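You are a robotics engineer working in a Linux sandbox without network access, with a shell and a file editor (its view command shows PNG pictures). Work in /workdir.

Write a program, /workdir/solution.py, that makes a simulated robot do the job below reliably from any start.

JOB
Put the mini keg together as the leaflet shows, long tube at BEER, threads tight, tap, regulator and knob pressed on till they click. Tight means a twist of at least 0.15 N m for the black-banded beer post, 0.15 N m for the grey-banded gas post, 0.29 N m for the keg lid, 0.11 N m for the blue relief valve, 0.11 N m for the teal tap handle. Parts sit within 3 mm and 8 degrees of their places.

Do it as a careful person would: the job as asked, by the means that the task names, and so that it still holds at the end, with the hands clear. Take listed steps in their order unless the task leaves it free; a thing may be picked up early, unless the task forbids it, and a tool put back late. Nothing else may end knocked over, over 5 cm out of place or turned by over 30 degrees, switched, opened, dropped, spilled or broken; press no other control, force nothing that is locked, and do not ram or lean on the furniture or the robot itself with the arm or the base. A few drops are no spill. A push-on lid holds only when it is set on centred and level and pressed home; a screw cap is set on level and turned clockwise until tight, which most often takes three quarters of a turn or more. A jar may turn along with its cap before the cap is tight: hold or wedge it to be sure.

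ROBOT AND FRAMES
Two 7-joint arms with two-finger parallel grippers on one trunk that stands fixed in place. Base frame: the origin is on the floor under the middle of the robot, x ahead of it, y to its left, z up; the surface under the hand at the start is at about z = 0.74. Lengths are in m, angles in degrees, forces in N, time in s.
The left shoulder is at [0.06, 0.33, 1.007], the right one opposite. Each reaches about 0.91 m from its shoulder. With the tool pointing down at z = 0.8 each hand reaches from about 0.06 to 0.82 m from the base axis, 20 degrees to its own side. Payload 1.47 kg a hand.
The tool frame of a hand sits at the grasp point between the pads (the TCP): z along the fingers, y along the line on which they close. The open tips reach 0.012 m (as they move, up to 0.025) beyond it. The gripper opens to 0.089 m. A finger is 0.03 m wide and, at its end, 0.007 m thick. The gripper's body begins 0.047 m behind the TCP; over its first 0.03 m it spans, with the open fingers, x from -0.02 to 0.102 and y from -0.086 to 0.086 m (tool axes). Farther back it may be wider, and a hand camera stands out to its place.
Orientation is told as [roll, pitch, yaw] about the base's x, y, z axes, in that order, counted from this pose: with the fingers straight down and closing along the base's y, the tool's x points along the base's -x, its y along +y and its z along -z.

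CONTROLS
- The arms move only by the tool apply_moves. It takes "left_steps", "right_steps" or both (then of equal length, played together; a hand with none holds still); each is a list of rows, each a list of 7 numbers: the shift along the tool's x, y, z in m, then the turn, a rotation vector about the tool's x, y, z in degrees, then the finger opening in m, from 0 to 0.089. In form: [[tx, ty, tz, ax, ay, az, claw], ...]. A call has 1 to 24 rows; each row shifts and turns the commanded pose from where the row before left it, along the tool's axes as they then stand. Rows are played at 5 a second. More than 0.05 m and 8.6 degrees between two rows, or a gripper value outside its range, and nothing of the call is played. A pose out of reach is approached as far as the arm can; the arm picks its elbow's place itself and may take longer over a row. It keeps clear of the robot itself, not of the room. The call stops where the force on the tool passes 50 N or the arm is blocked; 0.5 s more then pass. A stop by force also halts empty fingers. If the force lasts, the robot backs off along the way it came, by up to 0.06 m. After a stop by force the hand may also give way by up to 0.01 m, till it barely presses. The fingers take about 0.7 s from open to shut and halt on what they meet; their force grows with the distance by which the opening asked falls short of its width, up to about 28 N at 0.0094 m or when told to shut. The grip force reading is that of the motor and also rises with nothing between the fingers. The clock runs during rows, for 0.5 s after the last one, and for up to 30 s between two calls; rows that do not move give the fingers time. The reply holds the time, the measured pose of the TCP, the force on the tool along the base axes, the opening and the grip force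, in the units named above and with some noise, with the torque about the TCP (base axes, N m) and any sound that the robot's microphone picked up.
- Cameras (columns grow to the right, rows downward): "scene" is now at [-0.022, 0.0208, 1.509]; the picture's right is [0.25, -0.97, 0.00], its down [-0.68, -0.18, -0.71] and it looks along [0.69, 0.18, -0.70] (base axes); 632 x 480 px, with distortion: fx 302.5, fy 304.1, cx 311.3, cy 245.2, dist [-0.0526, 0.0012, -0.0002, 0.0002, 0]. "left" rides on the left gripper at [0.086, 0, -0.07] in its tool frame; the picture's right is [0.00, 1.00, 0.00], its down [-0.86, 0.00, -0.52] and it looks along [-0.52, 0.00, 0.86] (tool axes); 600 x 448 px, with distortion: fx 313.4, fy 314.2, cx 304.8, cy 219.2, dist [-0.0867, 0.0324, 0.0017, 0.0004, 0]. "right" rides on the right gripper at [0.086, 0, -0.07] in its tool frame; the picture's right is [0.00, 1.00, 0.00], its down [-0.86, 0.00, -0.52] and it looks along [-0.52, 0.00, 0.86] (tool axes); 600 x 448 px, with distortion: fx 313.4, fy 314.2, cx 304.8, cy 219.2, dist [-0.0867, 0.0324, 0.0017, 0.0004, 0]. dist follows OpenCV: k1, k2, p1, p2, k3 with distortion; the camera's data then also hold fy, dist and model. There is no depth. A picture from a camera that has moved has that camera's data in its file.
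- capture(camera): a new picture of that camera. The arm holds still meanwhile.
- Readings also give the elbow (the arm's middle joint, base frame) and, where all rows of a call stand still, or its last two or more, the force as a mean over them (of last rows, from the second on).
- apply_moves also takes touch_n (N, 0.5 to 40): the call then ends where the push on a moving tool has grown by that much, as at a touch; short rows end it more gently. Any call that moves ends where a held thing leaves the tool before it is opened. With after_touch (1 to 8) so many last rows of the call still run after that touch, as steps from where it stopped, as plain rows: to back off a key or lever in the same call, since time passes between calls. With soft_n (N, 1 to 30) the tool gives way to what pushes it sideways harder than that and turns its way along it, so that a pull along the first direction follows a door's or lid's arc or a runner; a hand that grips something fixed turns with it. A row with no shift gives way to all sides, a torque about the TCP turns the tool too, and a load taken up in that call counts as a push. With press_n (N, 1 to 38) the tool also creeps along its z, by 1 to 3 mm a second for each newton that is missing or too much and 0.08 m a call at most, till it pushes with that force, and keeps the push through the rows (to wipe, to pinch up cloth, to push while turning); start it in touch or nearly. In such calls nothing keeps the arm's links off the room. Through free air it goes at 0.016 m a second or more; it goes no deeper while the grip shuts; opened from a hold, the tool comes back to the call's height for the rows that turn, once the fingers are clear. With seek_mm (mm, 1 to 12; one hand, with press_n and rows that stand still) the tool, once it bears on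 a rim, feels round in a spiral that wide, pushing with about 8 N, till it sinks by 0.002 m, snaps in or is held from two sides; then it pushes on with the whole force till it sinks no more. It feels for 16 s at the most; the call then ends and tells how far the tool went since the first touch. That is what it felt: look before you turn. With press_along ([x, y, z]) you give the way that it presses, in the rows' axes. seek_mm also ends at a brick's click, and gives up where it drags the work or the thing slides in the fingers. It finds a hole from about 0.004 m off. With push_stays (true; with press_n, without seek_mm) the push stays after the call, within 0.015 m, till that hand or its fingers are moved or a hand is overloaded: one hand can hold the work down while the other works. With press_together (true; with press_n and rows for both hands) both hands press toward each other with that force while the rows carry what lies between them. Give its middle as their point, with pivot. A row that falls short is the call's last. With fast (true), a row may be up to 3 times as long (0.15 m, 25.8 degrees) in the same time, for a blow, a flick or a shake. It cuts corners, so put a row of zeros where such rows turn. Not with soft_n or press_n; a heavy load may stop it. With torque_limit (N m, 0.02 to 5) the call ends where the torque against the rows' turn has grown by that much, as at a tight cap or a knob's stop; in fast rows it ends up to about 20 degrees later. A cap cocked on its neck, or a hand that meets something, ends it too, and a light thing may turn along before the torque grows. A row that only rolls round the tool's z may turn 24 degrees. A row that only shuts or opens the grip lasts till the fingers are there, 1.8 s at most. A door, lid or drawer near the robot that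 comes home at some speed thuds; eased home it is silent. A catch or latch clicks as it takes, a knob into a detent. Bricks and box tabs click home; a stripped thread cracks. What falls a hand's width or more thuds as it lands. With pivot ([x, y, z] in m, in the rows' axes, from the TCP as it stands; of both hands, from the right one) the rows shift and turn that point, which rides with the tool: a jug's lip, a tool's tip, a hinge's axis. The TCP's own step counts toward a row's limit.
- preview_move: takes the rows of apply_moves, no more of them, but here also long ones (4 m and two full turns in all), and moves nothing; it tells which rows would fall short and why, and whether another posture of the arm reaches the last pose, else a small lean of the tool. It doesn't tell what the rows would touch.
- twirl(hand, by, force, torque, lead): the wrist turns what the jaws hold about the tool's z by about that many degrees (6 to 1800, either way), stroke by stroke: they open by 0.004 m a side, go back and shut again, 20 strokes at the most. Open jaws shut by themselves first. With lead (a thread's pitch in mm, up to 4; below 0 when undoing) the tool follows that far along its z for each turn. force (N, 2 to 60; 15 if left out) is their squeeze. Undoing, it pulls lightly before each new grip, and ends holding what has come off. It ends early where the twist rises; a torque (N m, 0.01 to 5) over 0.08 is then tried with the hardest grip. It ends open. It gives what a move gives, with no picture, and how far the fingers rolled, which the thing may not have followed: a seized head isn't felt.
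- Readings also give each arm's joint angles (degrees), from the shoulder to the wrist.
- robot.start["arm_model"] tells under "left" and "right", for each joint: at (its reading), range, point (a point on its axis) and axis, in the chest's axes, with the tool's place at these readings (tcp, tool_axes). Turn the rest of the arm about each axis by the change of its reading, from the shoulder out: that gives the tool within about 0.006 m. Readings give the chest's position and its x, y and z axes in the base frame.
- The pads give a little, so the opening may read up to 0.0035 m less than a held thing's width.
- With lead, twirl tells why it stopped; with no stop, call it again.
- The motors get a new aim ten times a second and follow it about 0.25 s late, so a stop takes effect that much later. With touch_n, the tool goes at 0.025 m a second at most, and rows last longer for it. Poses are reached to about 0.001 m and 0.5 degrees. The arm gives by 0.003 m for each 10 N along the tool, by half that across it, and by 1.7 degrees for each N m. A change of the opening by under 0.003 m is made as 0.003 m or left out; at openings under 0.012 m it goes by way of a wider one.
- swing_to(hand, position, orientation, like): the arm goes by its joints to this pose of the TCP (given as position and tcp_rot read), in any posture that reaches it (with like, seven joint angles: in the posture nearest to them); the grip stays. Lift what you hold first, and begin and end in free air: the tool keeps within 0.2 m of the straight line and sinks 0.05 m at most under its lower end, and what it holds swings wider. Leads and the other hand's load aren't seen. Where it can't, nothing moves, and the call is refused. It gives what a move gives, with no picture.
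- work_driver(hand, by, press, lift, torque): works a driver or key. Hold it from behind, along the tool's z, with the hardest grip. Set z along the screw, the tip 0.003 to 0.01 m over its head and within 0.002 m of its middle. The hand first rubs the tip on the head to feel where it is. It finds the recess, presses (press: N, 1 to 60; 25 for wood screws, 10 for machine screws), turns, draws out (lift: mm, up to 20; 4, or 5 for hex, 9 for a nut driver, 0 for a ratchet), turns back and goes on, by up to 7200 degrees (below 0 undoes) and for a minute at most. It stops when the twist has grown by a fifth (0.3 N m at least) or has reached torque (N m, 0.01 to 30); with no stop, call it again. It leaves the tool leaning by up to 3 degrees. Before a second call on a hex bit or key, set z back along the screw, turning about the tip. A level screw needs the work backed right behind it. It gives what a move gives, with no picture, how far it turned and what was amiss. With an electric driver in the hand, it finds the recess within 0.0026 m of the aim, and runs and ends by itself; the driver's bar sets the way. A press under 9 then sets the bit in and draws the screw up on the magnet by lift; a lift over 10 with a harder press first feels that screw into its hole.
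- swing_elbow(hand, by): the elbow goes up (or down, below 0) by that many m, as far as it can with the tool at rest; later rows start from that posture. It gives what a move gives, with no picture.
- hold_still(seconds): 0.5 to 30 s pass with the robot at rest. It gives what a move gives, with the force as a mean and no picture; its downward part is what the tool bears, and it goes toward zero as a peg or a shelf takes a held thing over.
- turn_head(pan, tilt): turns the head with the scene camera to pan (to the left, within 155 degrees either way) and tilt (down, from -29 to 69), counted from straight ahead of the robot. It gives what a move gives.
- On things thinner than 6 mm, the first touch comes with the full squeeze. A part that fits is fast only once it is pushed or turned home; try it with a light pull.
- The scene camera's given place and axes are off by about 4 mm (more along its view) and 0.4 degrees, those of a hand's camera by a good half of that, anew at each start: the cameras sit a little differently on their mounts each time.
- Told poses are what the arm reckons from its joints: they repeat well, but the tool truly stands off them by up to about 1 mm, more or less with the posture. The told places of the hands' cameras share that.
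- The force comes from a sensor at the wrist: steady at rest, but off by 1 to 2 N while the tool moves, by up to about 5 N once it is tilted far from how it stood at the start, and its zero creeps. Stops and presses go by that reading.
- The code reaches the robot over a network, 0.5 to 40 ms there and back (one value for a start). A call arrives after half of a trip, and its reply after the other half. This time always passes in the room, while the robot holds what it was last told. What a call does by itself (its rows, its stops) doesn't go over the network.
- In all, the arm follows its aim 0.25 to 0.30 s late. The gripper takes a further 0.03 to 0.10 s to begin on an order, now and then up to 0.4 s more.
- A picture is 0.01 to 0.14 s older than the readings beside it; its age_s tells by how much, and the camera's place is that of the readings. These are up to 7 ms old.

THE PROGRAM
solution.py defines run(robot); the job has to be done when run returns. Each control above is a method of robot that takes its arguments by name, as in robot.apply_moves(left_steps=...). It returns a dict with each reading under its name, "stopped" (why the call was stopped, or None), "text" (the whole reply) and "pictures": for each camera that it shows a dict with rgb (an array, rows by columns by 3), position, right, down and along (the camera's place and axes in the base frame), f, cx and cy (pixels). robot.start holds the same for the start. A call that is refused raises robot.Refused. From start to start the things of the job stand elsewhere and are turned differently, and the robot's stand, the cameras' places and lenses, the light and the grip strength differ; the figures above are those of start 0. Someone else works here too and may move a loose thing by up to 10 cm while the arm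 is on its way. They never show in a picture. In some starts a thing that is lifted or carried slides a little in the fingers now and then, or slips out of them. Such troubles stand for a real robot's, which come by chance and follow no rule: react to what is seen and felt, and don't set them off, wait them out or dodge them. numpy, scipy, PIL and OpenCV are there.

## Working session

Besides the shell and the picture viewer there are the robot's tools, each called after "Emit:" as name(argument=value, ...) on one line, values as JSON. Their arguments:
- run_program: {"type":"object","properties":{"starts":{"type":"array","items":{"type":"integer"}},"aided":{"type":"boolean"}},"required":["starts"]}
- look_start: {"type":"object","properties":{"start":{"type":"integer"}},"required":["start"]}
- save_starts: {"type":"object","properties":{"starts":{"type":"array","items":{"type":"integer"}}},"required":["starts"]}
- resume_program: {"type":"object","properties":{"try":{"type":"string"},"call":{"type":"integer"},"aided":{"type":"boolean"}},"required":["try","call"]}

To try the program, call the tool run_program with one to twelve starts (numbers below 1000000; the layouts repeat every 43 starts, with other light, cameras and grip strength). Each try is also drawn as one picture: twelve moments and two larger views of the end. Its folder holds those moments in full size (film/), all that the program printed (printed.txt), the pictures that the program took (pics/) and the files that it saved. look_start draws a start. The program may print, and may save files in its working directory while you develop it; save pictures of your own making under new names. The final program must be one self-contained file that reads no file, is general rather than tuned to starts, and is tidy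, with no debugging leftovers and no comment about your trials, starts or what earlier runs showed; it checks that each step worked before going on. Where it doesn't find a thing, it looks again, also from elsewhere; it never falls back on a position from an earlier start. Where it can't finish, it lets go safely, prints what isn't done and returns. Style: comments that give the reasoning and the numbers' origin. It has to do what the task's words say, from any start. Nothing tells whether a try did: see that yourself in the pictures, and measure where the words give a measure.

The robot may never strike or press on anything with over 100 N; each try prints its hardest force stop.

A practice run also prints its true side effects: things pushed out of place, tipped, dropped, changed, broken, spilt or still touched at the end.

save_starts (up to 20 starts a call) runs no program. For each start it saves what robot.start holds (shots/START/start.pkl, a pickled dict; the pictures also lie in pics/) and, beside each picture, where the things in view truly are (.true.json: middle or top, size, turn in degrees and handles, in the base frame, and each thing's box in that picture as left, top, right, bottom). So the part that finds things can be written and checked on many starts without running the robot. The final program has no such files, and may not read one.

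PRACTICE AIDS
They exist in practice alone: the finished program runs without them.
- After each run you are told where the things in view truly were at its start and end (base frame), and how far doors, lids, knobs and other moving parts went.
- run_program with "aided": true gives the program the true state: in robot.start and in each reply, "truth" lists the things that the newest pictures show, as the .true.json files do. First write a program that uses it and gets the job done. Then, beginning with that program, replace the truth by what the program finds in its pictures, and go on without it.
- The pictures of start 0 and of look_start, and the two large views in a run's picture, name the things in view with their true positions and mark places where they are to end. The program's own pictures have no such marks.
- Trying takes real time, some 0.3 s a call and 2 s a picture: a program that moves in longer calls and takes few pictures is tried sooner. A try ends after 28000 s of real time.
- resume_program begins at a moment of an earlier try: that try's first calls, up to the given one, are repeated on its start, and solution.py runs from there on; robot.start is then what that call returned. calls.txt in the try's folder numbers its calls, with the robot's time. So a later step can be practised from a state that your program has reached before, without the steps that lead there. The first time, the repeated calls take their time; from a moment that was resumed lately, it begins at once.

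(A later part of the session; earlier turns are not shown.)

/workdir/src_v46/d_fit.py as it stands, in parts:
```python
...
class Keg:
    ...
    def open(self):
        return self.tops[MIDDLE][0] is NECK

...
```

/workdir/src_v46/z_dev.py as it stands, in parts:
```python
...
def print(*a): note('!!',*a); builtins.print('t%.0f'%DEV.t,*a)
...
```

View /workdir/runs/049_start36/film.png

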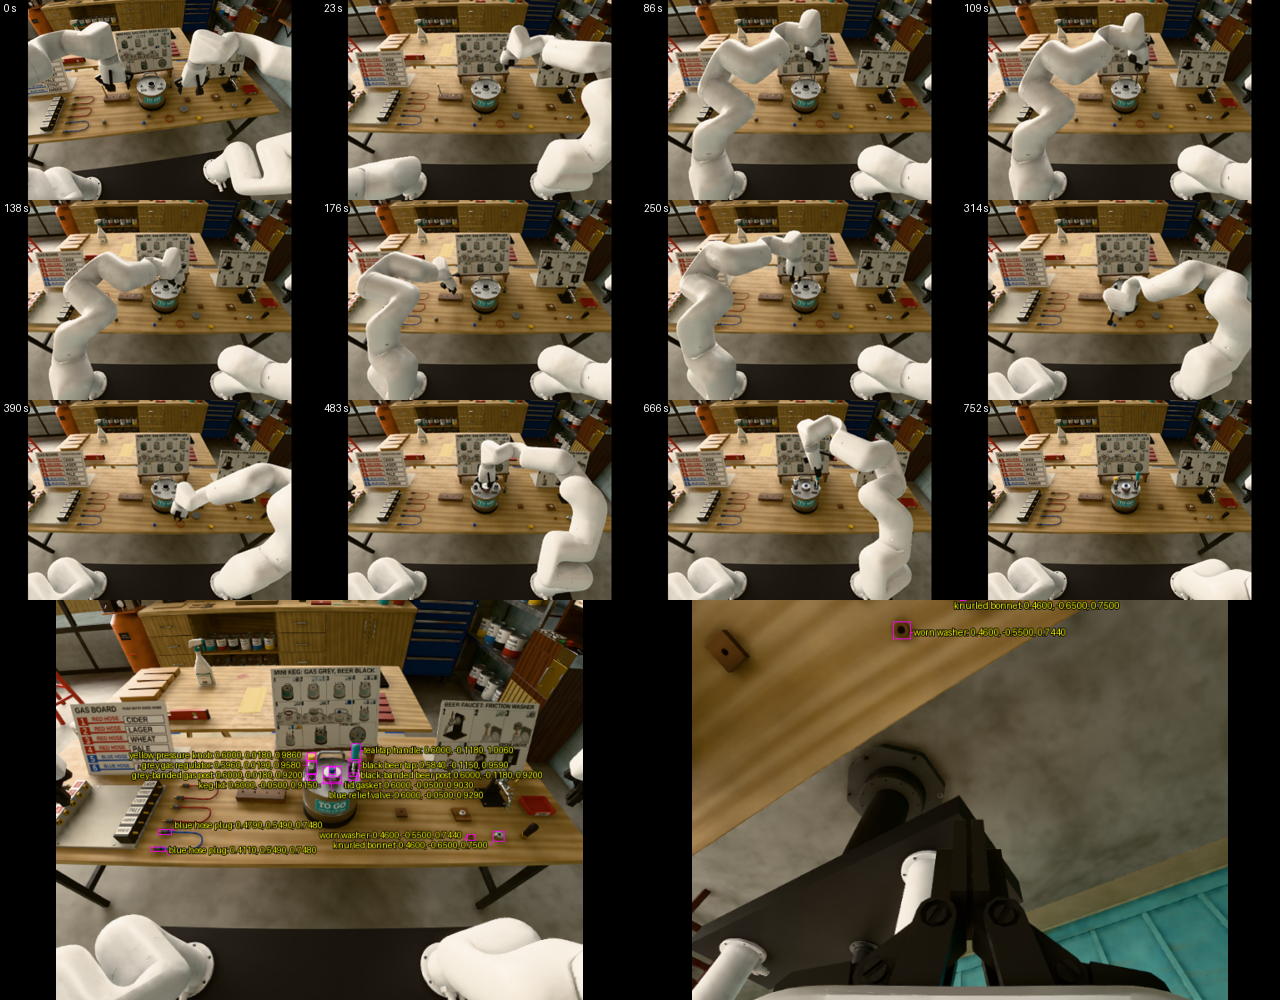

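```bash
cd /workdir && cat src/g_job.py
```

```text
# ---------------------------------------------------------------------------------------------- the work

# Where the camera looks, ahead of the keg and to the arm's side of it: first, and if a part is missing then.
SWEEPS = [((0.15, 0.13), (0.13, 0.34), (-0.01, 0.34), (-0.04, 0.1)),
          ((0.22, 0.02), (0.2, 0.25), (0.03, 0.46), (-0.13, 0.2))]
# Offsets at which a tube's or poppet's tip tries its hole, which takes it from about 1 mm off.
PECKS = np.vstack([np.zeros(3), 1.4 * MM * level(np.arange(0, 360, 60.0)), 2.7 * MM * level(np.arange(0, 360, 30.0))])


class Job:
    def __init__(self, robot):
        self.robot = robot
        self.arms = [Arm(robot, "right"), Arm(robot, "left")]
        self.room = Room(self.arms)
        self.keg = self.room.keg
        self.steps = list(STEPS)  # those still to do
        self.move = None  # the latest one in which a part was taken
        self.offered = None  # the part that is due, once it has been lowered onto its place

    def run(self):
        self.insist(self.first_look)
        while self.steps:
            self.do(self.steps[0])
            self.keg.add(self.steps.pop(0))
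            self.room.loose = [piece for piece in self.room.loose if piece.kind in (step.kind for step in self.steps)]
            self.insist(self.slide_back)
        for arm in self.arms:
            self.insist(self.park, arm)

    def give_up(self, why):
        with suppress(Mishap):
            self.let_go()
            for arm in self.arms:
                self.park(arm)
        left = [step.kind for step in self.steps] or ["moving the hands clear"]
        print(f"Not finished ({why}); left to do: {', '.join(left)}")

    def insist(self, action, *arguments):
        """Gives a move or a look that is cut short two more tries."""
        for _ in range(2):
            try:
                return action(*arguments)
            except Mishap as mishap:
                print(mishap)
                self.let_go()
        return action(*arguments)

    def do(self, step):
        """Works at a step until it has felt right and the part is seen on its place."""
        seated = self.offered = None
        for arm in self.arms:
            arm.clicked = False
        for _ in range(10):
            try:
                firm = self.finish(step, seated) if seated else self.mount(step)
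            except Mishap as mishap:
                print(f"{step.kind}: {mishap}")
                self.let_go()
                firm = False
            again, seated = seated is not None, self.insist(self.inspect, step)
            if firm and seated and (seated.foot[2] < step.home + 0.004 or again and step.fixing):
                return
            # Steel on steel can be mistaken for a part; the red gasket cannot.
            if not seated or again and not firm and step.kind != "gasket":
                self.insist(self.survey)
                if step.kind not in self.missing() and not (firm and self.doubtful(step)):
                    seated = None
                elif firm:  # it is nowhere else, so it is where it was felt
                    return
        raise Mishap("too many tries")

    def doubtful(self, step):
        return all(piece.faint for piece in self.room.loose if piece.kind == step.kind)

    # ------------------------------------------------------------------ getting about

    def fly(self, arm, goal, claw=0.0):
        """Goes up, across at the lowest height that leaves 25 mm to everything, and down. Where the wrist
        would not follow on the straight way, the hand crosses nearly upright. The fingers take their new
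        opening once they are up."""
        arm.sort_joints()
        start, goal = arm.pose, goal.copy()
        goal[3] = arm.azimuth(goal) + wrap(goal[3] - arm.azimuth(goal))
        load, most = [arm.held.points()] if arm.held else [], -1
        pending = list(self.offered.columns()) if self.offered and not arm.held else []
        route = self.room.route(start, goal, arm.held)
        for height in max(start[2], goal[2]) + np.arange(0, 0.45, 0.015):
            corners = [shifted(pose, (height - pose[2]) * UP) for pose in route]
            if not arm.supple(arm.within_reach(through(corners, 0.02, 4))).all():
                corners[1:-1] = [np.append(pose[:4], np.clip(pose[4], -8, 8)) for pose in corners]
            points = arm.points(arm.within_reach(through(corners, 0.02, 8)), max(arm.gap, claw), load)
            room = min(*self.room.clearance(points), *clearance(points, pending), points[..., 2].min() - TABLE)
            if room > most:
                most, best = room, corners
            if room > 0.025 or height > 1.25:
                break
        path = arm.within_reach(through([start, *best, goal], *((0.04, 8.0) if arm.held else (0.07, 18.0))))
        claws = np.where(np.maximum.accumulate(path[:, 2]) < best[0][2] - 0.003, arm.claw, claw)
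        if arm.play(path, claws, fast=not arm.held, free=True):
            raise arm.missed(goal, "the arm was stopped on its way")
        if np.linalg.norm(arm.position - path[-1, :3]) > 0.005 or abs(arm.pose - path[-1])[3:].max() > 3:
            arm.call("swing_elbow", hand=arm.side, by=0.3)
            arm.line(path[-1], settle=2, free=True, touch_n=10)
            if np.linalg.norm(arm.position - path[-1, :3]) > 0.005:
                raise arm.missed(goal, "the arm fell short")

    def working_arm(self):
        return min(self.arms, key=lambda arm: arm.parked)

    def park(self, arm):
        if not arm.parked:
            self.fly(arm, arm.home)
            arm.parked = True

    def travel(self, arm, goal, claw=0.0):
        for other in self.arms:
            if other is not arm:
                self.park(other)
        self.fly(arm, goal, claw)

    def rise(self, arm, height):
        """Goes straight up, as far as the arm reaches."""
        goal = shifted(arm.pose, height * UP)
        while arm.stretch(goal) > REACH + 0.005 and goal[2] > arm.position[2] + 0.01:
            goal[2] -= 0.005
        arm.line(goal, stride=0.02, free=True)

    def let_go(self):
        """Puts a carried part back where it came from, and opens and lifts the hands."""
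        for arm in self.arms:
            if arm.held:
                with suppress(Mishap):
                    self.put_back(self.move)
            if arm.held:  # it cannot be carried there, so it is set down on whatever is under it
                with suppress(Mishap):
                    arm.lower(arm.position[2] - TABLE, 4, 0.01)
                arm.held = None
            if not arm.parked:
                arm.stay(1, claw=max(arm.claw, arm.gap + 0.012))
                self.rise(arm, 0.04)

    # ------------------------------------------------------------------ looking round

    def find_keg(self):
        """Spots the keg with the head, well enough to bring a hand's camera over it."""
        for arm in self.arms:
            self.park(arm)
        for pan, tilt in ((0, 50), (20, 42), (-20, 42)):
            self.robot.turn_head(pan=pan, tilt=tilt)
            if self.keg.spot(View(self.robot.capture(camera="scene")["pictures"]["scene"])):
                return
        raise Mishap("the keg was not seen")

    def first_look(self):
        """Each hand looks at the keg from three sides, which also tells how its camera sits,
        and over its half of the table."""
        self.find_keg()
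        close_ups, views = [], []
        for arm in self.arms:
            target, close = self.keg.site(MIDDLE, DECK + 0.012), []
            for turn, tilt, height in ((-100, 0, 0.2), (100, 0, 0.2), (0, 20, 0.17)):
                self.travel(arm, arm.viewpoint(target, arm.azimuth(target) + turn, tilt, height))
                close.append(arm.look())
            self.keg.fit(close, 0.018, 9)
            wide = self.sweep(arm, SWEEPS[0])
            arm.mount = self.keg.calibrate(close, finger_tip(wide))
            arm.cast = self.keg.cast(close)
            for view in close + wide:
                view.remount(arm.mount)
                view.cast = arm.cast
            close_ups += close
            views += close + wide
        self.keg.learn(close_ups)
        self.room.leaflet.fit(views, self.keg.site(MIDDLE, 0) + [0.22, 0, 0])
        self.room.fence()
        self.take_stock(views)
        if self.missing():
            self.look_over(views, SWEEPS[1])

    def sweep(self, arm, targets):
        """Pictures of the arm's half of the table."""
        views = []
        for ahead, aside in targets:
            target = self.keg.site(MIDDLE, TABLE) + [ahead, aside * arm.sign, 0]
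            self.travel(arm, arm.viewpoint(target, 0.0, 22.0, 0.38))
            views.append(arm.look())
        return views

    def missing(self):
        wanted = [step.kind for step in self.steps]
        for piece in self.room.loose:
            wanted.remove(piece.kind)
        return wanted

    def look_over(self, views, targets):
        """Adds both hands' pictures of the table to the views, and takes stock from them all."""
        for arm in sorted(self.arms, key=lambda arm: arm.parked):
            views += self.sweep(arm, targets)
        self.take_stock(views)

    def survey(self):
        """Looks over the table anew, and from other places too if a part is missing. If the one that is due is not
        seen, or only faintly, or where it was sought in vain, it is also looked for on top of the keg."""
        views, kind, room = [], self.steps[0].kind, self.room
        for targets in SWEEPS:
            self.look_over(views, targets)
            unsure = [piece for piece in room.loose if piece.kind == kind and (piece.faint or room.doubted(piece))]
            if not self.missing() and not unsure:
                return
        lost = kind in self.missing()
        if not lost and not unsure:
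            return
        views.append(self.view_keg(self.working_arm()))
        spots = self.keg.deck(-0.012 if kind == "gasket" else min(SHAPES[kind].radius - 0.002, 0.013))
        attitudes = (STANDING, *FALLEN[kind])
        found = [pair for attitude in attitudes for pair in sightings(views, self.keg, kind, spots, attitude)]
        score, piece = max(found, key=lambda pair: pair[0], default=(0, None))
        to_beat = 0 if lost else unsure[0].score * (0.75 if room.doubted(unsure[0]) else 1.3)
        if score > max(0.2, to_beat) and (lost or not room.doubted(piece)):
            piece.score = 0.0  # steel on steel makes every sighting there doubtful
            room.loose = [other for other in room.loose if lost or other is not unsure[0]] + [piece]

    def take_stock(self, views):
        """Finds the parts that are still loose, upright or fallen over."""
        wanted = [step.kind for step in self.steps]
        spots, found, known = self.room.table(), [], self.room.posts()
        taken = occupied(views, self.keg, spots)
        for kind in dict.fromkeys(wanted):
            standing = spots * [1, 1, 0] + IN_STAND[kind] * UP if kind in IN_STAND else spots
            found += sightings(views, self.keg, kind, standing, STANDING)
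            for attitude in FALLEN[kind]:
                found += sightings(views, self.keg, kind, taken, attitude)
        for score, piece in found:
            piece.score = score * self.room.likely(piece)
        plain = [piece for _, piece in found if piece.score > 0.14]
        ranked = [(piece.score / (2 if self.room.doubted(piece) else 1), piece) for piece in plain]
        self.room.loose = share_out(ranked, wanted)
        if "gas post" in wanted:
            for post in self.room.posts():
                before = sum(old.pallor for old in known if apart(old.middle, post.middle) < 0.015)
                post.pallor = before + pallor(views, self.keg, post)
            self.room.name_posts()
        self.room.note_stand()

    def view_keg(self, arm, aslant=False):
        """Looks down on the keg and finds its place anew; with the head first if it is not near where it was."""
        for least in (0.8, 0.6):
            target = self.keg.site(MIDDLE, DECK + 0.03)
            if aslant:
                self.travel(arm, arm.viewpoint(target, arm.azimuth(target) - 140 * arm.sign, -12.0, 0.15))
            else:
                self.travel(arm, arm.viewpoint(target, 0.0, 20.0, 0.2 + (arm.held.shape.height if arm.held else 0)))
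            view = arm.look()
            if arm.held:
                view.hide(arm.load.points())
            if self.keg.follow(view, 0.045, 30, least):
                return view
            self.find_keg()
        raise Mishap("the keg was not found again")

    def inspect(self, step):
        """The part as it is seen on its place on the keg, or None."""
        view = self.view_keg(self.working_arm(), aslant=step.kind == "gasket")
        if step.kind == "gasket":
            return gasket_on(view, self.keg, step)
        return part_on(view, self.keg, step) if self.offered else None

    # ------------------------------------------------------------------ taking and putting down

    def fetch(self, step):
        """Picks the part up, by way of the table if no one grip serves both ends."""
        for _ in range(8):
            pieces = [piece for piece in self.room.loose if piece.kind == step.kind]
            if not pieces:
                raise Mishap("it was not found")
            self.room.doubts.add(pieces[0])  # until it is in the hand
            move = self.room.plan(pieces[0], step) or self.make_room(pieces[0])
            if move and self.approach(move.arm, move.hold, move.pick, move.piece):
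                self.take(move)
                if move.goal.foot[2] > TABLE + 0.031:
                    return move
                self.put_down(move)
                if isinstance(move.hold, Clutch):
                    self.survey()
        raise Mishap("it could not be fetched")

    def make_room(self, piece):
        """Slides the keg away from a part that no hand gets at, or else gives the move that takes a neighbour away."""
        slide = self.room.room_for(piece, LEEWAYS)
        move = None if slide else self.room.clearing(piece)
        if not move:
            slide = slide or self.room.room_for(piece, FAR_LEEWAYS)
            if not slide:
                raise Mishap("no hand gets at it")
            self.slide_keg(*slide)
        return move

    def slide_back(self):
        for _ in range(3):
            slide = self.room.way_back()
            if slide:
                self.slide_keg(*slide)

    def slide_keg(self, shift, arm, hold, pose):
        self.travel(arm, shifted(pose, hold.rise * UP), hold.opening)
        self.descend(arm, hold, pose)
        self.grasp(arm, hold.width)
        # The hand takes some 10 N of the keg's weight. It lags behind its aim under that load, which is made up for.
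        start, goal = arm.position, arm.position + shift
        arm.line(shifted(arm.pose, 0.006 * UP), 0.002)
        for _ in range(4):
            arm.line(shifted(arm.pose, at_height(goal - arm.position, 0)), 0.004, settle=1)
< truncated lines 315-370 >
... hold, pose, short=0.002):
        pose[3] = arm.pose[3] + wrap(pose[3] - arm.pose[3])
        above = shifted(pose, (hold.rise - 0.01) * UP)
        if arm.play(between(arm.pose, above, 0.005, 5) + between(above, pose, 0.005, 5) + [pose], touch_n=5, free=True):
            if arm.position[2] > pose[2] + short:
                raise arm.missed(pose, "the fingers met something on the way down")

    def grasp(self, arm, width, claw=0.0):
        arm.stay(1, claw=claw)
        if not arm.grips(width):
            raise arm.missed(arm.pose, f"the fingers shut to {arm.gap / MM:.0f} mm")

    def take(self, move):
        arm, hold, self.move, self.offered = move.arm, move.hold, move, None
        self.grasp(arm, hold.width)
        arm.held = hold.draw_in(move.piece.moved(arm.axes.T, -arm.axes.T @ arm.position))
        self.room.loose.remove(move.piece)
        self.room.doubts.discard(move.piece)
        self.rise(arm, 0.035)

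    def put_down(self, move):
        arm = move.arm
        self.fly(arm, shifted(move.place, 0.03 * UP))
        # The sensor is off by up to 2 N as the arm sets out, so the light touch is kept for the last of the way.
        if not arm.lower(0.024, 6, 0.004):
            arm.lower(0.018, 2.5)
        load = arm.load
        stop = Piece.at(load.kind, np.array([*load.middle[:2], move.goal.place[2], load.heading]), move.goal.attitude)
        stop.pallor = move.piece.pallor
        self.room.loose.insert(0, stop)
        self.release(arm, move.hold)

    def put_back(self, move):
        """Puts the carried part down where it came from, unless that was on the keg or the hand,
        as it now holds it, does not get there."""
        attitude = move.piece.laid if move.piece.kind in TOPPLERS else move.piece.attitude
        stops = [*[move.piece] * int(move.piece.place[2] < STAND + 0.01), *self.room.stops(move.piece, attitude)]
        moves = (self.room.move(move.piece, [(0, move.arm, move.hold)], stop) for stop in stops)
        self.put_down(next(filter(None, moves), move._replace(goal=move.piece, place=move.pick)))

    def release(self, arm, hold):
        arm.held = None
        arm.stay(1, claw=hold.opening - 0.004)
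        if hold.retreat:
            arm.line(shifted(arm.pose, -hold.retreat * arm.axes[:, 2]), 0.01, settle=1)
        self.rise(arm, hold.rise)

    # ------------------------------------------------------------------ onto the keg

    def mount(self, step):
        """Fetches the part, sets it on and makes it fast. Tells whether that felt right."""
        move = self.fetch(step)
        arm, hold = move.arm, move.hold
        self.seat(arm, hold, step, move.place[3])
        if step.fixing == "screw":
            return self.screw(step, arm.load.foot, arm, hold)
        if step.fixing == "snap":
            arm.press(26)
        self.release(arm, hold)
        return arm.clicked or not step.fixing

    def finish(self, step, piece):
        """Makes a part fast that is already on its place: turns it on, or presses it down with the
        finger tips, which also feel whether its top is where it belongs."""
        if step.fixing == "screw":
            return self.screw(step, piece.foot)
        if step.kind == "gasket":
            return self.wipe_down(step, piece)
        arm, pose = self.fingertips_over(piece.foot + (piece.shape.height + 0.003) * UP)
        arm.lower(0.037 + piece.foot[2] - step.home, 7)
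        arm.press(28 if step.fixing else 10)
        home = abs(arm.position[2] - pose[2] + 0.003 + piece.foot[2] - step.home) < 0.002
        self.rise(arm, 0.03)
        return home and (not step.fixing or any(arm.clicked for arm in self.arms))

    def fingertips_over(self, point, shift=None):
        """Brings shut fingers to 30 mm over the point. Gives the arm and its pose with the tips at that point."""
        cost, arm, _, pose = self.room.handling(Piece("lid", point), (0, 0), shift)
        if np.isinf(cost):
            raise Mishap("there is no room to press on it")
        self.travel(arm, shifted(pose, 0.03 * UP))
        return arm, pose

    def wipe_down(self, step, gasket):
        """The gasket drops the last 14 mm and may stick on the neck. The finger tips press on its high side and
        slide outward till they, 14 mm thick, go down beside the neck. Tells whether it then lies flat."""
        out = -unit(at_height(gasket.axis, 0))
        if out.any():
            arm, _ = self.fingertips_over(self.keg.site(MIDDLE, step.entry + 0.002) + 0.024 * out, 0.008 * out)
            arm.lower(0.034, 3)
            arm.line(shifted(arm.pose, 0.008 * out), MM, settle=4, press_n=5, press_along=(arm.axes.T @ -UP).tolist())
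            self.rise(arm, 0.035)
            gasket = self.inspect(step)
        return bool(gasket) and gasket.foot[2] < step.home + 0.004

    def hover(self, arm, hold, step, heading):
        """Holds the part off to the side of its place as the camera sees it, so that both show,
        and as low as the hand stays clear of what is on the keg."""
        pose = hold.poses(self.keg.site(step.site, step.entry), np.array([heading]))[0]
        sight = unit(hold.piece.foot - CAMERA)
        distance = min(self.keg.tops[step.site][0].radius, 0.023) + max(hold.piece.shape.radius, 0.014)
        aside = axes_of(pose) @ np.cross(sight, [0, 1, 0]) * distance
        if step.kind == "long tube":  # its end has to show against bare steel: behind the port, away from the labels
            aside = 0.022 * level(heading + 90)
            aside *= np.sign(aside @ (self.keg.site(MIDDLE, 0) + 0.07 * level(self.keg.place[2]) - pose[:3]))
        poses = np.array([shifted(pose, aside + (lift + max(0, -aside[2])) * UP) for lift in np.arange(12, 60, 4) * MM])
        clear = self.room.clearance(arm.points(poses, arm.gap, [hold.piece.points()])) > 0.003
        self.fly(arm, poses[clear.argmax()])

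    def sight(self, arm, hold, step):
        """Measures the part in the hand and its place on the keg in one picture, so that the camera's errors cancel.
        The place is the mean of what the labels and its own outline tell; None if neither shows where it was."""
        view = arm.look()
        arm.held = hold.piece = in_hand(view, hold)
        view.hide(arm.load.points())
        shape, z = self.keg.tops[step.site]
        feet = [self.keg.site(step.site, z)] if self.keg.follow(view, 0.003, 0) else []
        foot, fit = locate(view, shape, self.keg.site(step.site, z), 0.0014 if feet else 0.0028)
        feet += [foot] * int(fit > 0.25)
        return np.mean(feet, 0) if feet else None

    def seat(self, arm, hold, step, heading):
        """Sets the part on its place, and a threaded one into its thread. After a miss it looks at the
        keg anew, and from the third try on it aims round the place."""
        misses = [np.zeros(3)] * 2 + list(2.5 * MM * level(np.array([0, 180, 90, 270.0]) + heading))
        for attempt, miss in enumerate(misses):
            if attempt in (1, 4):
                self.view_keg(arm)
            self.hover(arm, hold, step, heading)
            if not arm.grips(hold.width):
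                raise Mishap("it has shifted in the fingers")
            foot, tilt, target = hold.piece.foot, hold.tilt, self.sight(arm, hold, step)
            if (foot - hold.piece.foot) @ hold.piece.axis > 0.009:  # too loose a hold to press or turn it with
                raise Mishap("it has slid down in the fingers")
            if abs(hold.tilt - tilt) > 6:  # it has tipped between the pads, and the hand has to tip back as far
                cost, pose = self.room.best_pose(arm, hold, self.room.goal(step, hold), 0.02, prefer=heading)
                if np.isinf(cost):
                    raise Mishap("it has tipped in the fingers")
                heading = pose[3]
                self.hover(arm, hold, step, heading)
                target = self.sight(arm, hold, step)
            if target is None and attempt == 0:
                continue
            target = self.keg.site(step.site, DECK) if target is None else target
            entered = self.set_on(arm, hold, step, target + miss, attempt > 0)
            too_low = arm.load.foot[2] < step.home - MM  # then it is not where it seems to be in the hand
            if entered and (step.fixing != "screw" or self.catch_thread(arm, hold, step)):
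                return
            arm.stay(1, claw=0.0)
            if arm.line(shifted(arm.pose, max(step.entry + 0.008 - arm.load.foot[2], 0) * UP), 0.002, touch_n=7):
                arm.held = None
                raise Mishap("it is stuck on its place")
            if entered and step.kind == "gas post":  # the beer post goes over this port too, but does not screw on
                self.move.piece.pallor -= 2
                if self.move.piece.pallor < -3:
                    raise Mishap("it seems to be the other post")
            if too_low:
                raise Mishap("it has slid up in the fingers")
        raise Mishap("it would not go on")

    def set_on(self, arm, hold, step, target, wary):
        """Lowers the part until it touches, and tells by the depth whether it went in."""
        heading, goal = arm.pose[3], self.room.goal(step, hold)
        self.offered = goal
        if step.kind in NOSES:
            heading += wrap(hold.heading(goal.nose) - heading)
        rest = goal.foot[2]
        over = hold.poses(at_height(target, step.entry + 0.006), np.array([heading]))[0]
        beside = shifted(over, max(0, arm.pose[2] - over[2]) * UP)
        arm.play(between(arm.pose, beside, 0.02, 7) + between(beside, over, 0.01, 7) + [over], free=True)
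        if step.kind in TOPPLERS:
            # A push would tip these in the fingers, so they only peck. Once the tip is in, they go down
            # along their own axis.
            for peck in PECKS:
                raised = shifted(arm.pose, (over[2] - 0.003 - arm.pose[2]) * UP)
                arm.play([raised] + [shifted(over, peck - 0.003 * UP)] * 2, free=True)
                if not arm.lower(0.009, 2.5, 1.3 * MM):
                    axis = arm.load.axis
                    arm.line(shifted(arm.pose, axis * (rest - arm.load.foot[2]) / axis[2]), 0.005, touch_n=8)
                    break
        else:
            # A push slides it in over the chamfers; from farther off it has to feel for the hole.
            arm.lower(step.entry + 0.006 - rest + 0.004, 7)
            if arm.load.foot[2] > rest + 0.003 or (wary and step.fixing == "screw"):
                arm.press(8, seek_mm=4)
        return arm.load.foot[2] < rest + 0.003

    # ------------------------------------------------------------------ threads

    def catch_thread(self, arm, hold, step):
        """Gives the part its first stroke, and tells whether the thread holds it."""
        foot = arm.load.foot
        _, low = self.room.swing(arm, hold, foot, arm.pose[3])
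        arm.stay(1, claw=arm.gap - 0.005)
        self.stroke(arm, hold, step, foot, low)
        return arm.pull()

    def regrip(self, step, foot, arm, hold):
        """Changes to the hand and the grip that turn the part best: upright, only the last joint has to move."""
        better, grip = self.room.turner(step.kind, foot, arm, hold)
        if grip is not hold:
            piece, (heading, _) = Piece(step.kind, foot), self.room.swing(better, grip, foot)
            if hold:
                heading -= (heading - arm.pose[3]) % 60 * ("post" in step.kind)  # onto flats of the hexagon
                self.release(arm, hold)
            poses = (grip.poses(piece.foot, np.array([heading]))[0] for _ in range(2))
            if not any(self.approach(better, grip, pose, piece) for pose in poses):
                raise Mishap("it was not found again on the keg")
            foot[:] = piece.foot
            self.grasp(better, grip.width, grip.width - 0.005)
        return better, grip

    def screw(self, step, foot, arm=None, hold=None):
        """Turns the part clockwise stroke by stroke: fast and with a light grip until the twist rises, then tight."""
        if arm:
            arm.held = None
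        arm, hold = self.regrip(step, foot, arm, hold)
        high, low = self.room.swing(arm, hold, foot, arm.pose[3])
        turned, width = 0.0, arm.gap
        while turned < 2400:
            if arm.pose[3] < low + 40:
                back = high - arm.pose[3]
                back -= back % 60 * ("post" in step.kind)
                if back < 30:
                    raise Mishap("there is no room to turn it")
                arm.stay(1, claw=width + 0.01)
                headings = arm.pose[3] + np.linspace(0, back, 1 + int(np.ceil(back / 20)))
                arm.play(hold.poses(foot, np.append(headings[1:], [headings[-1]] * 2)), fast=True, free=True)
            self.grasp(arm, width, width - 0.004)
            start = arm.pose[3]
            snug = self.stroke(arm, hold, step, foot, low) and arm.pose[3] > low + 15
            if snug and self.tighten(arm, hold, step, foot, low, width):
                self.release(arm, hold)
                return True
            turned += max(start - arm.pose[3], 30)
        raise Mishap("it does not get tight")

    def stroke(self, arm, hold, step, foot, low):
        """Turns down to that heading, following the thread. Tells whether the twist stopped it:
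        0.07 N m is more than a free thread takes and less than the light grip passes on."""
        start, stride = arm.pose[3], 23.5 if abs(hold.tilt) < 2 else 12
        headings = np.linspace(start, low, 1 + max(1, int(np.ceil((start - low) / stride))))[1:]
        feet = foot - np.outer(np.minimum((start - headings) / 360 * step.pitch, max(0, foot[2] - step.home)), UP)
        stopped = arm.play(hold.poses(feet, headings), torque_limit=0.07, fast=True)
        foot[2] -= min((start - arm.pose[3]) / 360 * step.pitch, max(0, foot[2] - step.home))
        return stopped is not None

    def tighten(self, arm, hold, step, foot, low, width):
        """Turns on with the hardest grip, a few degrees at a time and with the twist read at rest. Tells whether
        it reached 1.3 times what is asked, or, where the pads or the keg slip before that, at least 1.1 times."""
        arm.stay(1, claw=width + 0.008)
        slack, twists = arm.twist(foot), [0.0]
        self.grasp(arm, width)
        while arm.pose[3] > low and max(twists) < 1.3 * step.twist:
            if len(twists) > 7 and max(twists[-7:]) < max(twists[:-7]) + 0.01:
                return max(twists) > 1.1 * step.twist
            turned = arm.pose - [0, 0, 0, 2 if twists[-1] < 0.7 * step.twist else 1, 0]
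            arm.play(hold.poses(foot, turned[3:4]))
            twists.append(arm.twist(foot) - slack)
        return max(twists) >= 1.3 * step.twist


def run(robot):
    job = Job(robot)
    try:
        job.run()
    except Exception as trouble:  # whatever it was, the hands have to let go and get clear
        job.give_up(trouble)
```

```bash
cd /workdir && grep -n "" runs/049_start36/calls.txt | sed -n 270,412p | cut -c1-220; ls runs/049_start36/pics | grep png | tail -50
```

```text
270:270 491.7 s apply_moves
271:271 492.5 s apply_moves
272:272 493.3 s apply_moves
273:273 494.1 s apply_moves
274:274 494.9 s apply_moves
275:275 495.6 s apply_moves
276:276 496.4 s apply_moves
277:277 497.4 s apply_moves
278:278 498.4 s apply_moves
279:279 501.0 s apply_moves
280:280 501.0 s capture
281:281 506.8 s apply_moves
282:282 506.8 s capture
283:283 509.4 s apply_moves
284:284 510.4 s apply_moves
285:285 511.3 s apply_moves
286:286 514.8 s apply_moves
287:287 514.8 s capture
288:288 516.7 s apply_moves
289:289 518.7 s apply_moves
290:290 520.5 s apply_moves
291:291 523.5 s apply_moves
292:292 525.1 s apply_moves
293:293 525.9 s apply_moves
294:294 527.6 s apply_moves
295:295 531.8 s apply_moves
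296:296 532.8 s apply_moves
297:297 538.2 s apply_moves
298:298 539.1 s apply_moves
299:299 543.3 s apply_moves
300:300 544.3 s apply_moves
301:301 550.1 s apply_moves
302:302 551.1 s apply_moves
303:303 555.5 s apply_moves
304:304 556.4 s apply_moves
305:305 561.4 s apply_moves
306:306 562.4 s apply_moves
307:307 563.4 s apply_moves
308:308 564.2 s apply_moves
309:309 565.0 s apply_moves
310:310 565.7 s apply_moves
311:311 566.5 s apply_moves
312:312 567.3 s apply_moves
313:313 568.1 s apply_moves
314:314 568.9 s apply_moves
315:315 569.8 s apply_moves
316:316 570.5 s apply_moves
317:317 571.3 s apply_moves
318:318 572.1 s apply_moves
319:319 573.1 s apply_moves
320:320 574.1 s apply_moves
321:321 576.5 s apply_moves
322:322 576.5 s capture
323:323 581.5 s apply_moves
324:324 581.5 s capture
325:325 584.2 s apply_moves
326:326 585.2 s apply_moves
327:327 586.1 s apply_moves
328:328 589.9 s apply_moves
329:329 590.0 s capture
330:330 591.7 s apply_moves
331:331 594.5 s apply_moves
332:332 596.6 s apply_moves
333:333 597.6 s apply_moves
334:334 598.6 s apply_moves
335:335 600.2 s apply_moves
336:336 601.2 s apply_moves
337:337 604.0 s apply_moves
338:338 604.0 s capture
339:339 609.2 s apply_moves
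340:340 609.2 s capture
341:341 612.9 s apply_moves
342:342 614.8 s apply_moves
343:343 615.8 s apply_moves
344:344 621.2 s apply_moves
345:345 625.6 s apply_moves
346:346 625.6 s capture
347:347 627.5 s apply_moves
348:348 630.3 s apply_moves
349:349 632.5 s apply_moves
350:350 633.5 s apply_moves
351:351 634.5 s apply_moves
352:352 635.9 s apply_moves
353:353 637.3 s apply_moves
354:354 638.5 s swing_elbow
355:355 642.5 s apply_moves
356:356 642.5 s capture
357:357 648.5 s apply_moves
358:358 648.5 s capture
359:359 651.4 s apply_moves
360:360 652.6 s apply_moves
361:361 653.7 s apply_moves
362:362 657.5 s apply_moves
363:363 657.5 s capture
364:364 659.2 s apply_moves
365:365 661.4 s apply_moves
366:366 662.8 s apply_moves
367:367 666.1 s apply_moves
368:368 667.7 s apply_moves
369:369 668.5 s apply_moves
370:370 669.5 s apply_moves
371:371 670.7 s apply_moves
372:372 675.7 s apply_moves
373:373 675.7 s capture
374:374 678.6 s apply_moves
375:375 679.6 s apply_moves
376:376 681.0 s apply_moves
377:377 685.2 s apply_moves
378:378 686.2 s apply_moves
379:379 690.4 s apply_moves
380:380 691.3 s apply_moves
381:381 695.9 s apply_moves
382:382 697.7 s apply_moves
383:383 701.9 s apply_moves
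384:384 703.1 s apply_moves
385:385 706.6 s apply_moves
386:386 707.6 s apply_moves
387:387 708.6 s apply_moves
388:388 709.4 s apply_moves
389:389 710.4 s apply_moves
390:390 711.5 s apply_moves
391:391 714.4 s apply_moves
392:392 714.4 s capture
393:393 719.7 s apply_moves
394:394 719.7 s capture
395:395 722.4 s apply_moves
396:396 723.6 s apply_moves
397:397 724.6 s apply_moves
398:398 730.0 s apply_moves
399:399 732.0 s apply_moves
400:400 732.0 s capture
401:401 733.7 s apply_moves
402:402 736.5 s apply_moves
403:403 738.7 s apply_moves
404:404 739.7 s apply_moves
405:405 740.6 s apply_moves
406:406 742.1 s apply_moves
407:407 743.0 s apply_moves
408:408 746.6 s apply_moves
409:409 746.6 s capture
410:410 751.7 s apply_moves
030_left.png
033_left.png
035_left.png
037_left.png
040_left.png
042_left.png
045_left.png
051_left.png
096_left.png
099_left.png
105_left.png
118_left.png
121_left.png
127_left.png
135_left.png
138_left.png
143_left.png
152_left.png
154_left.png
160_left.png
172_left.png
208_left.png
212_right.png
217_right.png
228_right.png
253_right.png
255_right.png
261_right.png
267_right.png
274_right.png
276_right.png
278_right.png
284_right.png
319_right.png
321_right.png
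327_right.png
364_right.png
366_right.png
371_right.png
381_right.png
383_right.png
389_right.png
400_right.png
402_right.png
407_right.png
418_right.png
438_right.png
440_right.png
446_right.png
456_right.png
```

```bash
cd /workdir && ls runs/049_start36/pics | grep png | tail -18 | tr '\n' ' '; grep capture runs/049_start36/calls.txt | tail -16 | tr '\n' ';'; python - <<'E'
from PIL import Image
import glob
fs=sorted(glob.glob('runs/049_start36/pics/*.png'))[-14:-2]
W=Image.new('RGB',(600*3,448*4))
for i,f in enumerate(fs): W.paste(Image.open(f),((i%3)*600,(i//3)*448))
W.save('tmp/m36.png'); print(fs)
E
cat src/b2_steps.py; sed -n 312,372p src/g_job.py
```

```text
284_right.png 319_right.png 321_right.png 327_right.png 364_right.png 366_right.png 371_right.png 381_right.png 383_right.png 389_right.png 400_right.png 402_right.png 407_right.png 418_right.png 438_right.png 440_right.png 446_right.png 456_right.png 282 506.8 s capture;287 514.8 s capture;322 576.5 s capture;324 581.5 s capture;329 590.0 s capture;338 604.0 s capture;340 609.2 s capture;346 625.6 s capture;356 642.5 s capture;358 648.5 s capture;363 657.5 s capture;373 675.7 s capture;392 714.4 s capture;394 719.7 s capture;400 732.0 s capture;409 746.6 s capture;['runs/049_start36/pics/364_right.png', 'runs/049_start36/pics/366_right.png', 'runs/049_start36/pics/371_right.png', 'runs/049_start36/pics/381_right.png', 'runs/049_start36/pics/383_right.png', 'runs/049_start36/pics/389_right.png', 'runs/049_start36/pics/400_right.png', 'runs/049_start36/pics/402_right.png', 'runs/049_start36/pics/407_right.png', 'runs/049_start36/pics/418_right.png', 'runs/049_start36/pics/438_right.png', 'runs/049_start36/pics/440_right.png']


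# ---------------------------------------------------------------------------------------------- the job

DECK = 0.9  # the keg's top plate
STAND = 0.768  # top of the block that holds the long tube and the poppets
# Places across the keg, to the left of its neck as seen from the front, where the labels are.
BEER, MIDDLE, GAS = -0.068, 0.0, 0.068

# Heights of a part's foot: where it meets what takes it, where it comes to rest when set on, and where it ends.
# A thread has its pitch and the twist that the job asks for.
Step = namedtuple("Step", "kind site entry rest home fixing pitch twist", defaults=(None, 0, 0))
STEPS = [
    Step("long tube", BEER, 0.912, 0.772, 0.772),
    Step("short tube", GAS, 0.912, 0.878, 0.878),
    Step("poppet", BEER, 0.917, 0.909, 0.909),
    Step("poppet", GAS, 0.917, 0.909, 0.909),
    Step("gas post", GAS, 0.934, 0.9045, 0.900, "screw", 1.5 * MM, 0.15),
    Step("beer post", BEER, 0.934, 0.9045, 0.900, "screw", 1.5 * MM, 0.15),
    Step("gasket", MIDDLE, 0.916, 0.915, 0.900),
    Step("lid", MIDDLE, 0.916, 0.913, 0.906, "screw", 3 * MM, 0.29),
    Step("valve", MIDDLE, 0.924, 0.922, 0.918, "screw", 1.1 * MM, 0.11),
    Step("tap", BEER, 0.940, 0.928, 0.927, "snap"),
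    Step("regulator", GAS, 0.940, 0.928, 0.927, "snap"),
    Step("handle", BEER, 0.991, 0.9855, 0.979, "screw", 3 * MM, 0.11),
    Step("knob", GAS, 0.991, 0.980, 0.979, "snap"),
]

# How each part is taken, in mm: its width between the pads, and how high over its foot the fingers'
# lowest corner stays. That is as low as the place on the keg allows: the posts' fingers pass over the
# keg's rim, and the tubes hang by their flanges. The gasket is taken by its wall, so it stays round.
GRIPS = {"long tube": (14, 137), "short tube": (14, 31), "poppet": (12, 10), "gas post": (25, 10.5),
         "beer post": (25, 10.5), "gasket": (9.5, 2.7), "lid": (58, 2.5), "valve": (21, 7.5), "tap": (27, 18),
         "regulator": (28, 18), "handle": (26, 26), "knob": (28, 3)}
PINS = {"tap": (8, 53.5), "regulator": (7, 53.5)}
# The same for a part that lies. The fingers have to clear the table as it lies and as it stands; the regulator
# is taken across its gauge.
LYING = {"long tube": (14, 121), "short tube": (14, 15), "poppet": (12.5, -2), "gas post": (25, 1.5),
         "beer post": (25, 1.5), "lid": (58, 1.5), "valve": (21, 0), "tap": (31.6, 1), "regulator": (38.7, 15),
         "handle": (25, 12), "knob": (28, -3)}
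# An attitude is how far a part leans from upright, and how far its spout or gauge is then rolled up from its left.
# Those in which a fallen part comes to rest follow from its outline; the long tube can also lean on its stand,
# and the gasket on the keg's neck.
STANDING, HEADLONG = (0, 0), (180, 0)
STRAIGHT = np.cos(np.radians(16))  # a part that leans more counts as lying
FALLEN = {"long tube": [(89, 0), (103, 0), (77, 0)], "short tube": [(85, 0), HEADLONG], "poppet": [(90, 0), HEADLONG],
          "gas post": [(92, 0)], "beer post": [(92, 0)], "gasket": [(21, 0)], "lid": [(90, 0)],
          "valve": [(92, 0), (38, 0), (130, 0)], "tap": [(98, -8), (98, -172), (98, 90)],
          "regulator": [(93.5, -8), (93.5, -172), (73.5, -90)], "handle": [(87, 0)], "knob": [(90, 0), (115, 0)]}
STUBBY = ("lid", "valve", "knob")  # these look much the same on their heads
TOPPLERS = ("long tube", "short tube", "poppet")  # too slender to be stood up on the table
IN_STAND = {"long tube": 0.748, "poppet": 0.760}  # height of the foot
WALL = 24.2 * MM  # from the gasket's middle to the middle between two flat pads on its wall


def resting(kind, places, attitude):
    """Feet, axes and noses of a part at rest. A place is the point of the surface under its middle,
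    and the heading it leans toward."""
    shape, (lean, roll) = SHAPES[kind], np.radians(attitude)
    ahead, left = level(places[..., 3]), level(places[..., 3] + 90)
    feet = places[..., :3] - ahead * np.sin(lean) * shape.height / 2 + UP * shape.foot_height(attitude[0])
    axes = ahead * np.sin(lean) + UP * np.cos(lean)
    return feet, axes, left * np.cos(roll) + np.cross(axes, left) * np.sin(roll) if kind in NOSES else None


class Piece:
    """A part and how it stands: its foot, its axis toward the top, and which way its spout or gauge points."""

    def __init__(self, kind, foot, axis=UP, nose=None):
        self.kind, self.shape = kind, SHAPES[kind]
        self.foot, self.axis, self.nose = foot, axis, nose
        self.score = 1.0  # how well it was seen
        self.pallor = 0.0  # of a post's band

    @classmethod
    def at(cls, kind, place, attitude):
        return cls(kind, *resting(kind, place, attitude))

    @property
    def faint(self):
        """Whether bare wood or a neighbouring kit could have looked as much like it."""
        return self.score < 0.25

    @property
    def middle(self):
        return self.foot + self.axis * self.shape.height / 2

    @property
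    def upright(self):
        return self.axis[2] > STRAIGHT

    @property
    def lying(self):
        return abs(self.axis[2]) <= STRAIGHT

    @property
    def heading(self):
        return bearing(self.axis) if self.nose is None or self.lying else bearing(self.nose) - 90

    @property
    def lean(self):
        return np.degrees(np.arctan2(self.axis @ level(self.heading), self.axis[2]))

    @property
    def attitude(self):
        left = level(self.heading + 90)
        nose = left if self.nose is None else self.nose
        return self.lean, np.degrees(np.arctan2(nose @ np.cross(self.axis, left), nose @ left))

    @property
    def laid(self):
        """The attitude in which it can be laid on the table."""
        return self.attitude if abs(self.lean - 90) < 20 else FALLEN[self.kind][0]

    @property
    def place(self):
        return np.array([*self.middle[:2], self.foot[2] - self.shape.foot_height(self.lean), self.heading])

    def moved(self, turn, shift):
        nose = None if self.nose is None else turn @ self.nose
        return Piece(self.kind, turn @ self.foot + shift, turn @ self.axis, nose)

    def solids(self):
        """The turned solids that it is made of, each as shape, foot and axis."""
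        yield self.shape, self.foot, self.axis
        if self.nose is not None:
            shape, out, height = NOSES[self.kind]
            yield shape, self.foot + self.axis * height + self.nose * out, self.nose

    def points(self):
        return np.vstack([shape.skin(foot, axis) for shape, foot, axis in self.solids()])

    def columns(self):
        """What it takes up, as columns from the table: the ends of a line, a radius round it, a top."""
        for shape, foot, axis in self.solids():
            top = foot + axis * shape.height
            yield [*foot[:2], *top[:2], shape.radius, max(foot[2], top[2]) + shape.radius * np.hypot(*axis[:2])]
        arm.line(shifted(arm.pose, 0.006 * UP), 0.002)
        for _ in range(4):
            arm.line(shifted(arm.pose, at_height(goal - arm.position, 0)), 0.004, settle=1)
            if apart(goal, arm.position) < 0.003 or arm.position[2] > start[2] + 0.006:  # it is there, or it tips
                break
        self.keg.place = self.keg.place + at_height(arm.position - start, 0)
        arm.line(np.append(at_height(arm.position, start[2]), arm.pose[3:]), 0.002, settle=1)
        self.release(arm, hold)
        self.view_keg(arm)

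    def approach(self, arm, hold, pose, piece):
        """Looks at the part from just over it and lowers the open fingers round it.
        Tells False instead if it stands elsewhere than planned for."""
        self.travel(arm, shifted(pose, hold.rise * UP), hold.opening)
        view = arm.look()
        found = self.confirm(view, piece)
        if not found:
            raise arm.missed(pose, "it is no longer where it was")
        if piece.kind == "gas post" and piece in self.room.loose:
            piece.pallor += pallor([view], self.keg, found)
            self.room.name_posts()
            if piece.kind != "gas post":
                return False
        turned = wrap(found.heading - piece.heading) * (piece.lying or piece.nose is not None)
        moved = apart(found.middle, piece.middle)
        before, piece.foot, piece.axis, piece.nose = piece.attitude, found.foot, found.axis, found.nose
        if moved > 0.005 or abs(turned) > 10 or not np.allclose(found.attitude, before, atol=10):
            return False
        pose = hold.poses(piece.foot, np.array([arm.pose[3] + turned]), hold.tilt - pose[4])[0]
        # The fingers may come to rest on a rim or a neighbour and still reach a lying part's middle.
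        self.descend(arm, hold, pose, 0.005 if piece.lying else 0.002)
        return True

    def confirm(self, view, piece):
        """The part as a close picture shows it, or None. From afar it can look much the same another way round."""
        steep = unit(view.position - piece.middle)[2] > 0.6
        if not steep:  # from the side a part may be seen against the light, all glare and shade
            view.paints = view.paints.clip(40)
        score, found = refit([view], self.keg, piece, 0.008, 12)
        free = piece in self.room.loose and not (piece.upright and piece.kind in IN_STAND)
        attitudes = [STANDING, *FALLEN[piece.kind], *[HEADLONG] * (piece.kind in STUBBY or piece.shape is POST)]
        if not steep and not piece.lying:  # and it looks much the same either way up
            attitudes = [attitude for attitude in attitudes if attitude[0] % 180]
        spots = piece.place[:3] + square_grid(0.004, 0.004)
        rivals = [pair for attitude in attitudes * free
                  for pair in sightings([view], self.keg, piece.kind, spots, attitude)]
        # The paint tells little where a spout hides the body, or where the lid's top mirrors the wood.
        if not found.lying and (view.hide_nose(found) or piece.kind == "lid"):
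            found.foot, fit = locate(view, found.shape, piece.foot, 0.008, piece.axis)
            score = max(score, fit / 2)
        # A lying part has a heading to fit as well, so its score comes out higher.
        best, rival = max(rivals, key=lambda pair: pair[0] * (0.87 if pair[1].lying else 1), default=(0, None))
        if best > max(1.15 * score, 0.2):
            score, found = best, rival
        if free and steep and piece.kind in STUBBY and not found.lying:
            found = way_up(view, found)
        return found if score > 0.12 else None

    def descend(self, arm, hold, pose, short=0.002):
        pose[3] = arm.pose[3] + wrap(pose[3] - arm.pose[3])
        above = shifted(pose, (hold.rise - 0.01) * UP)
```

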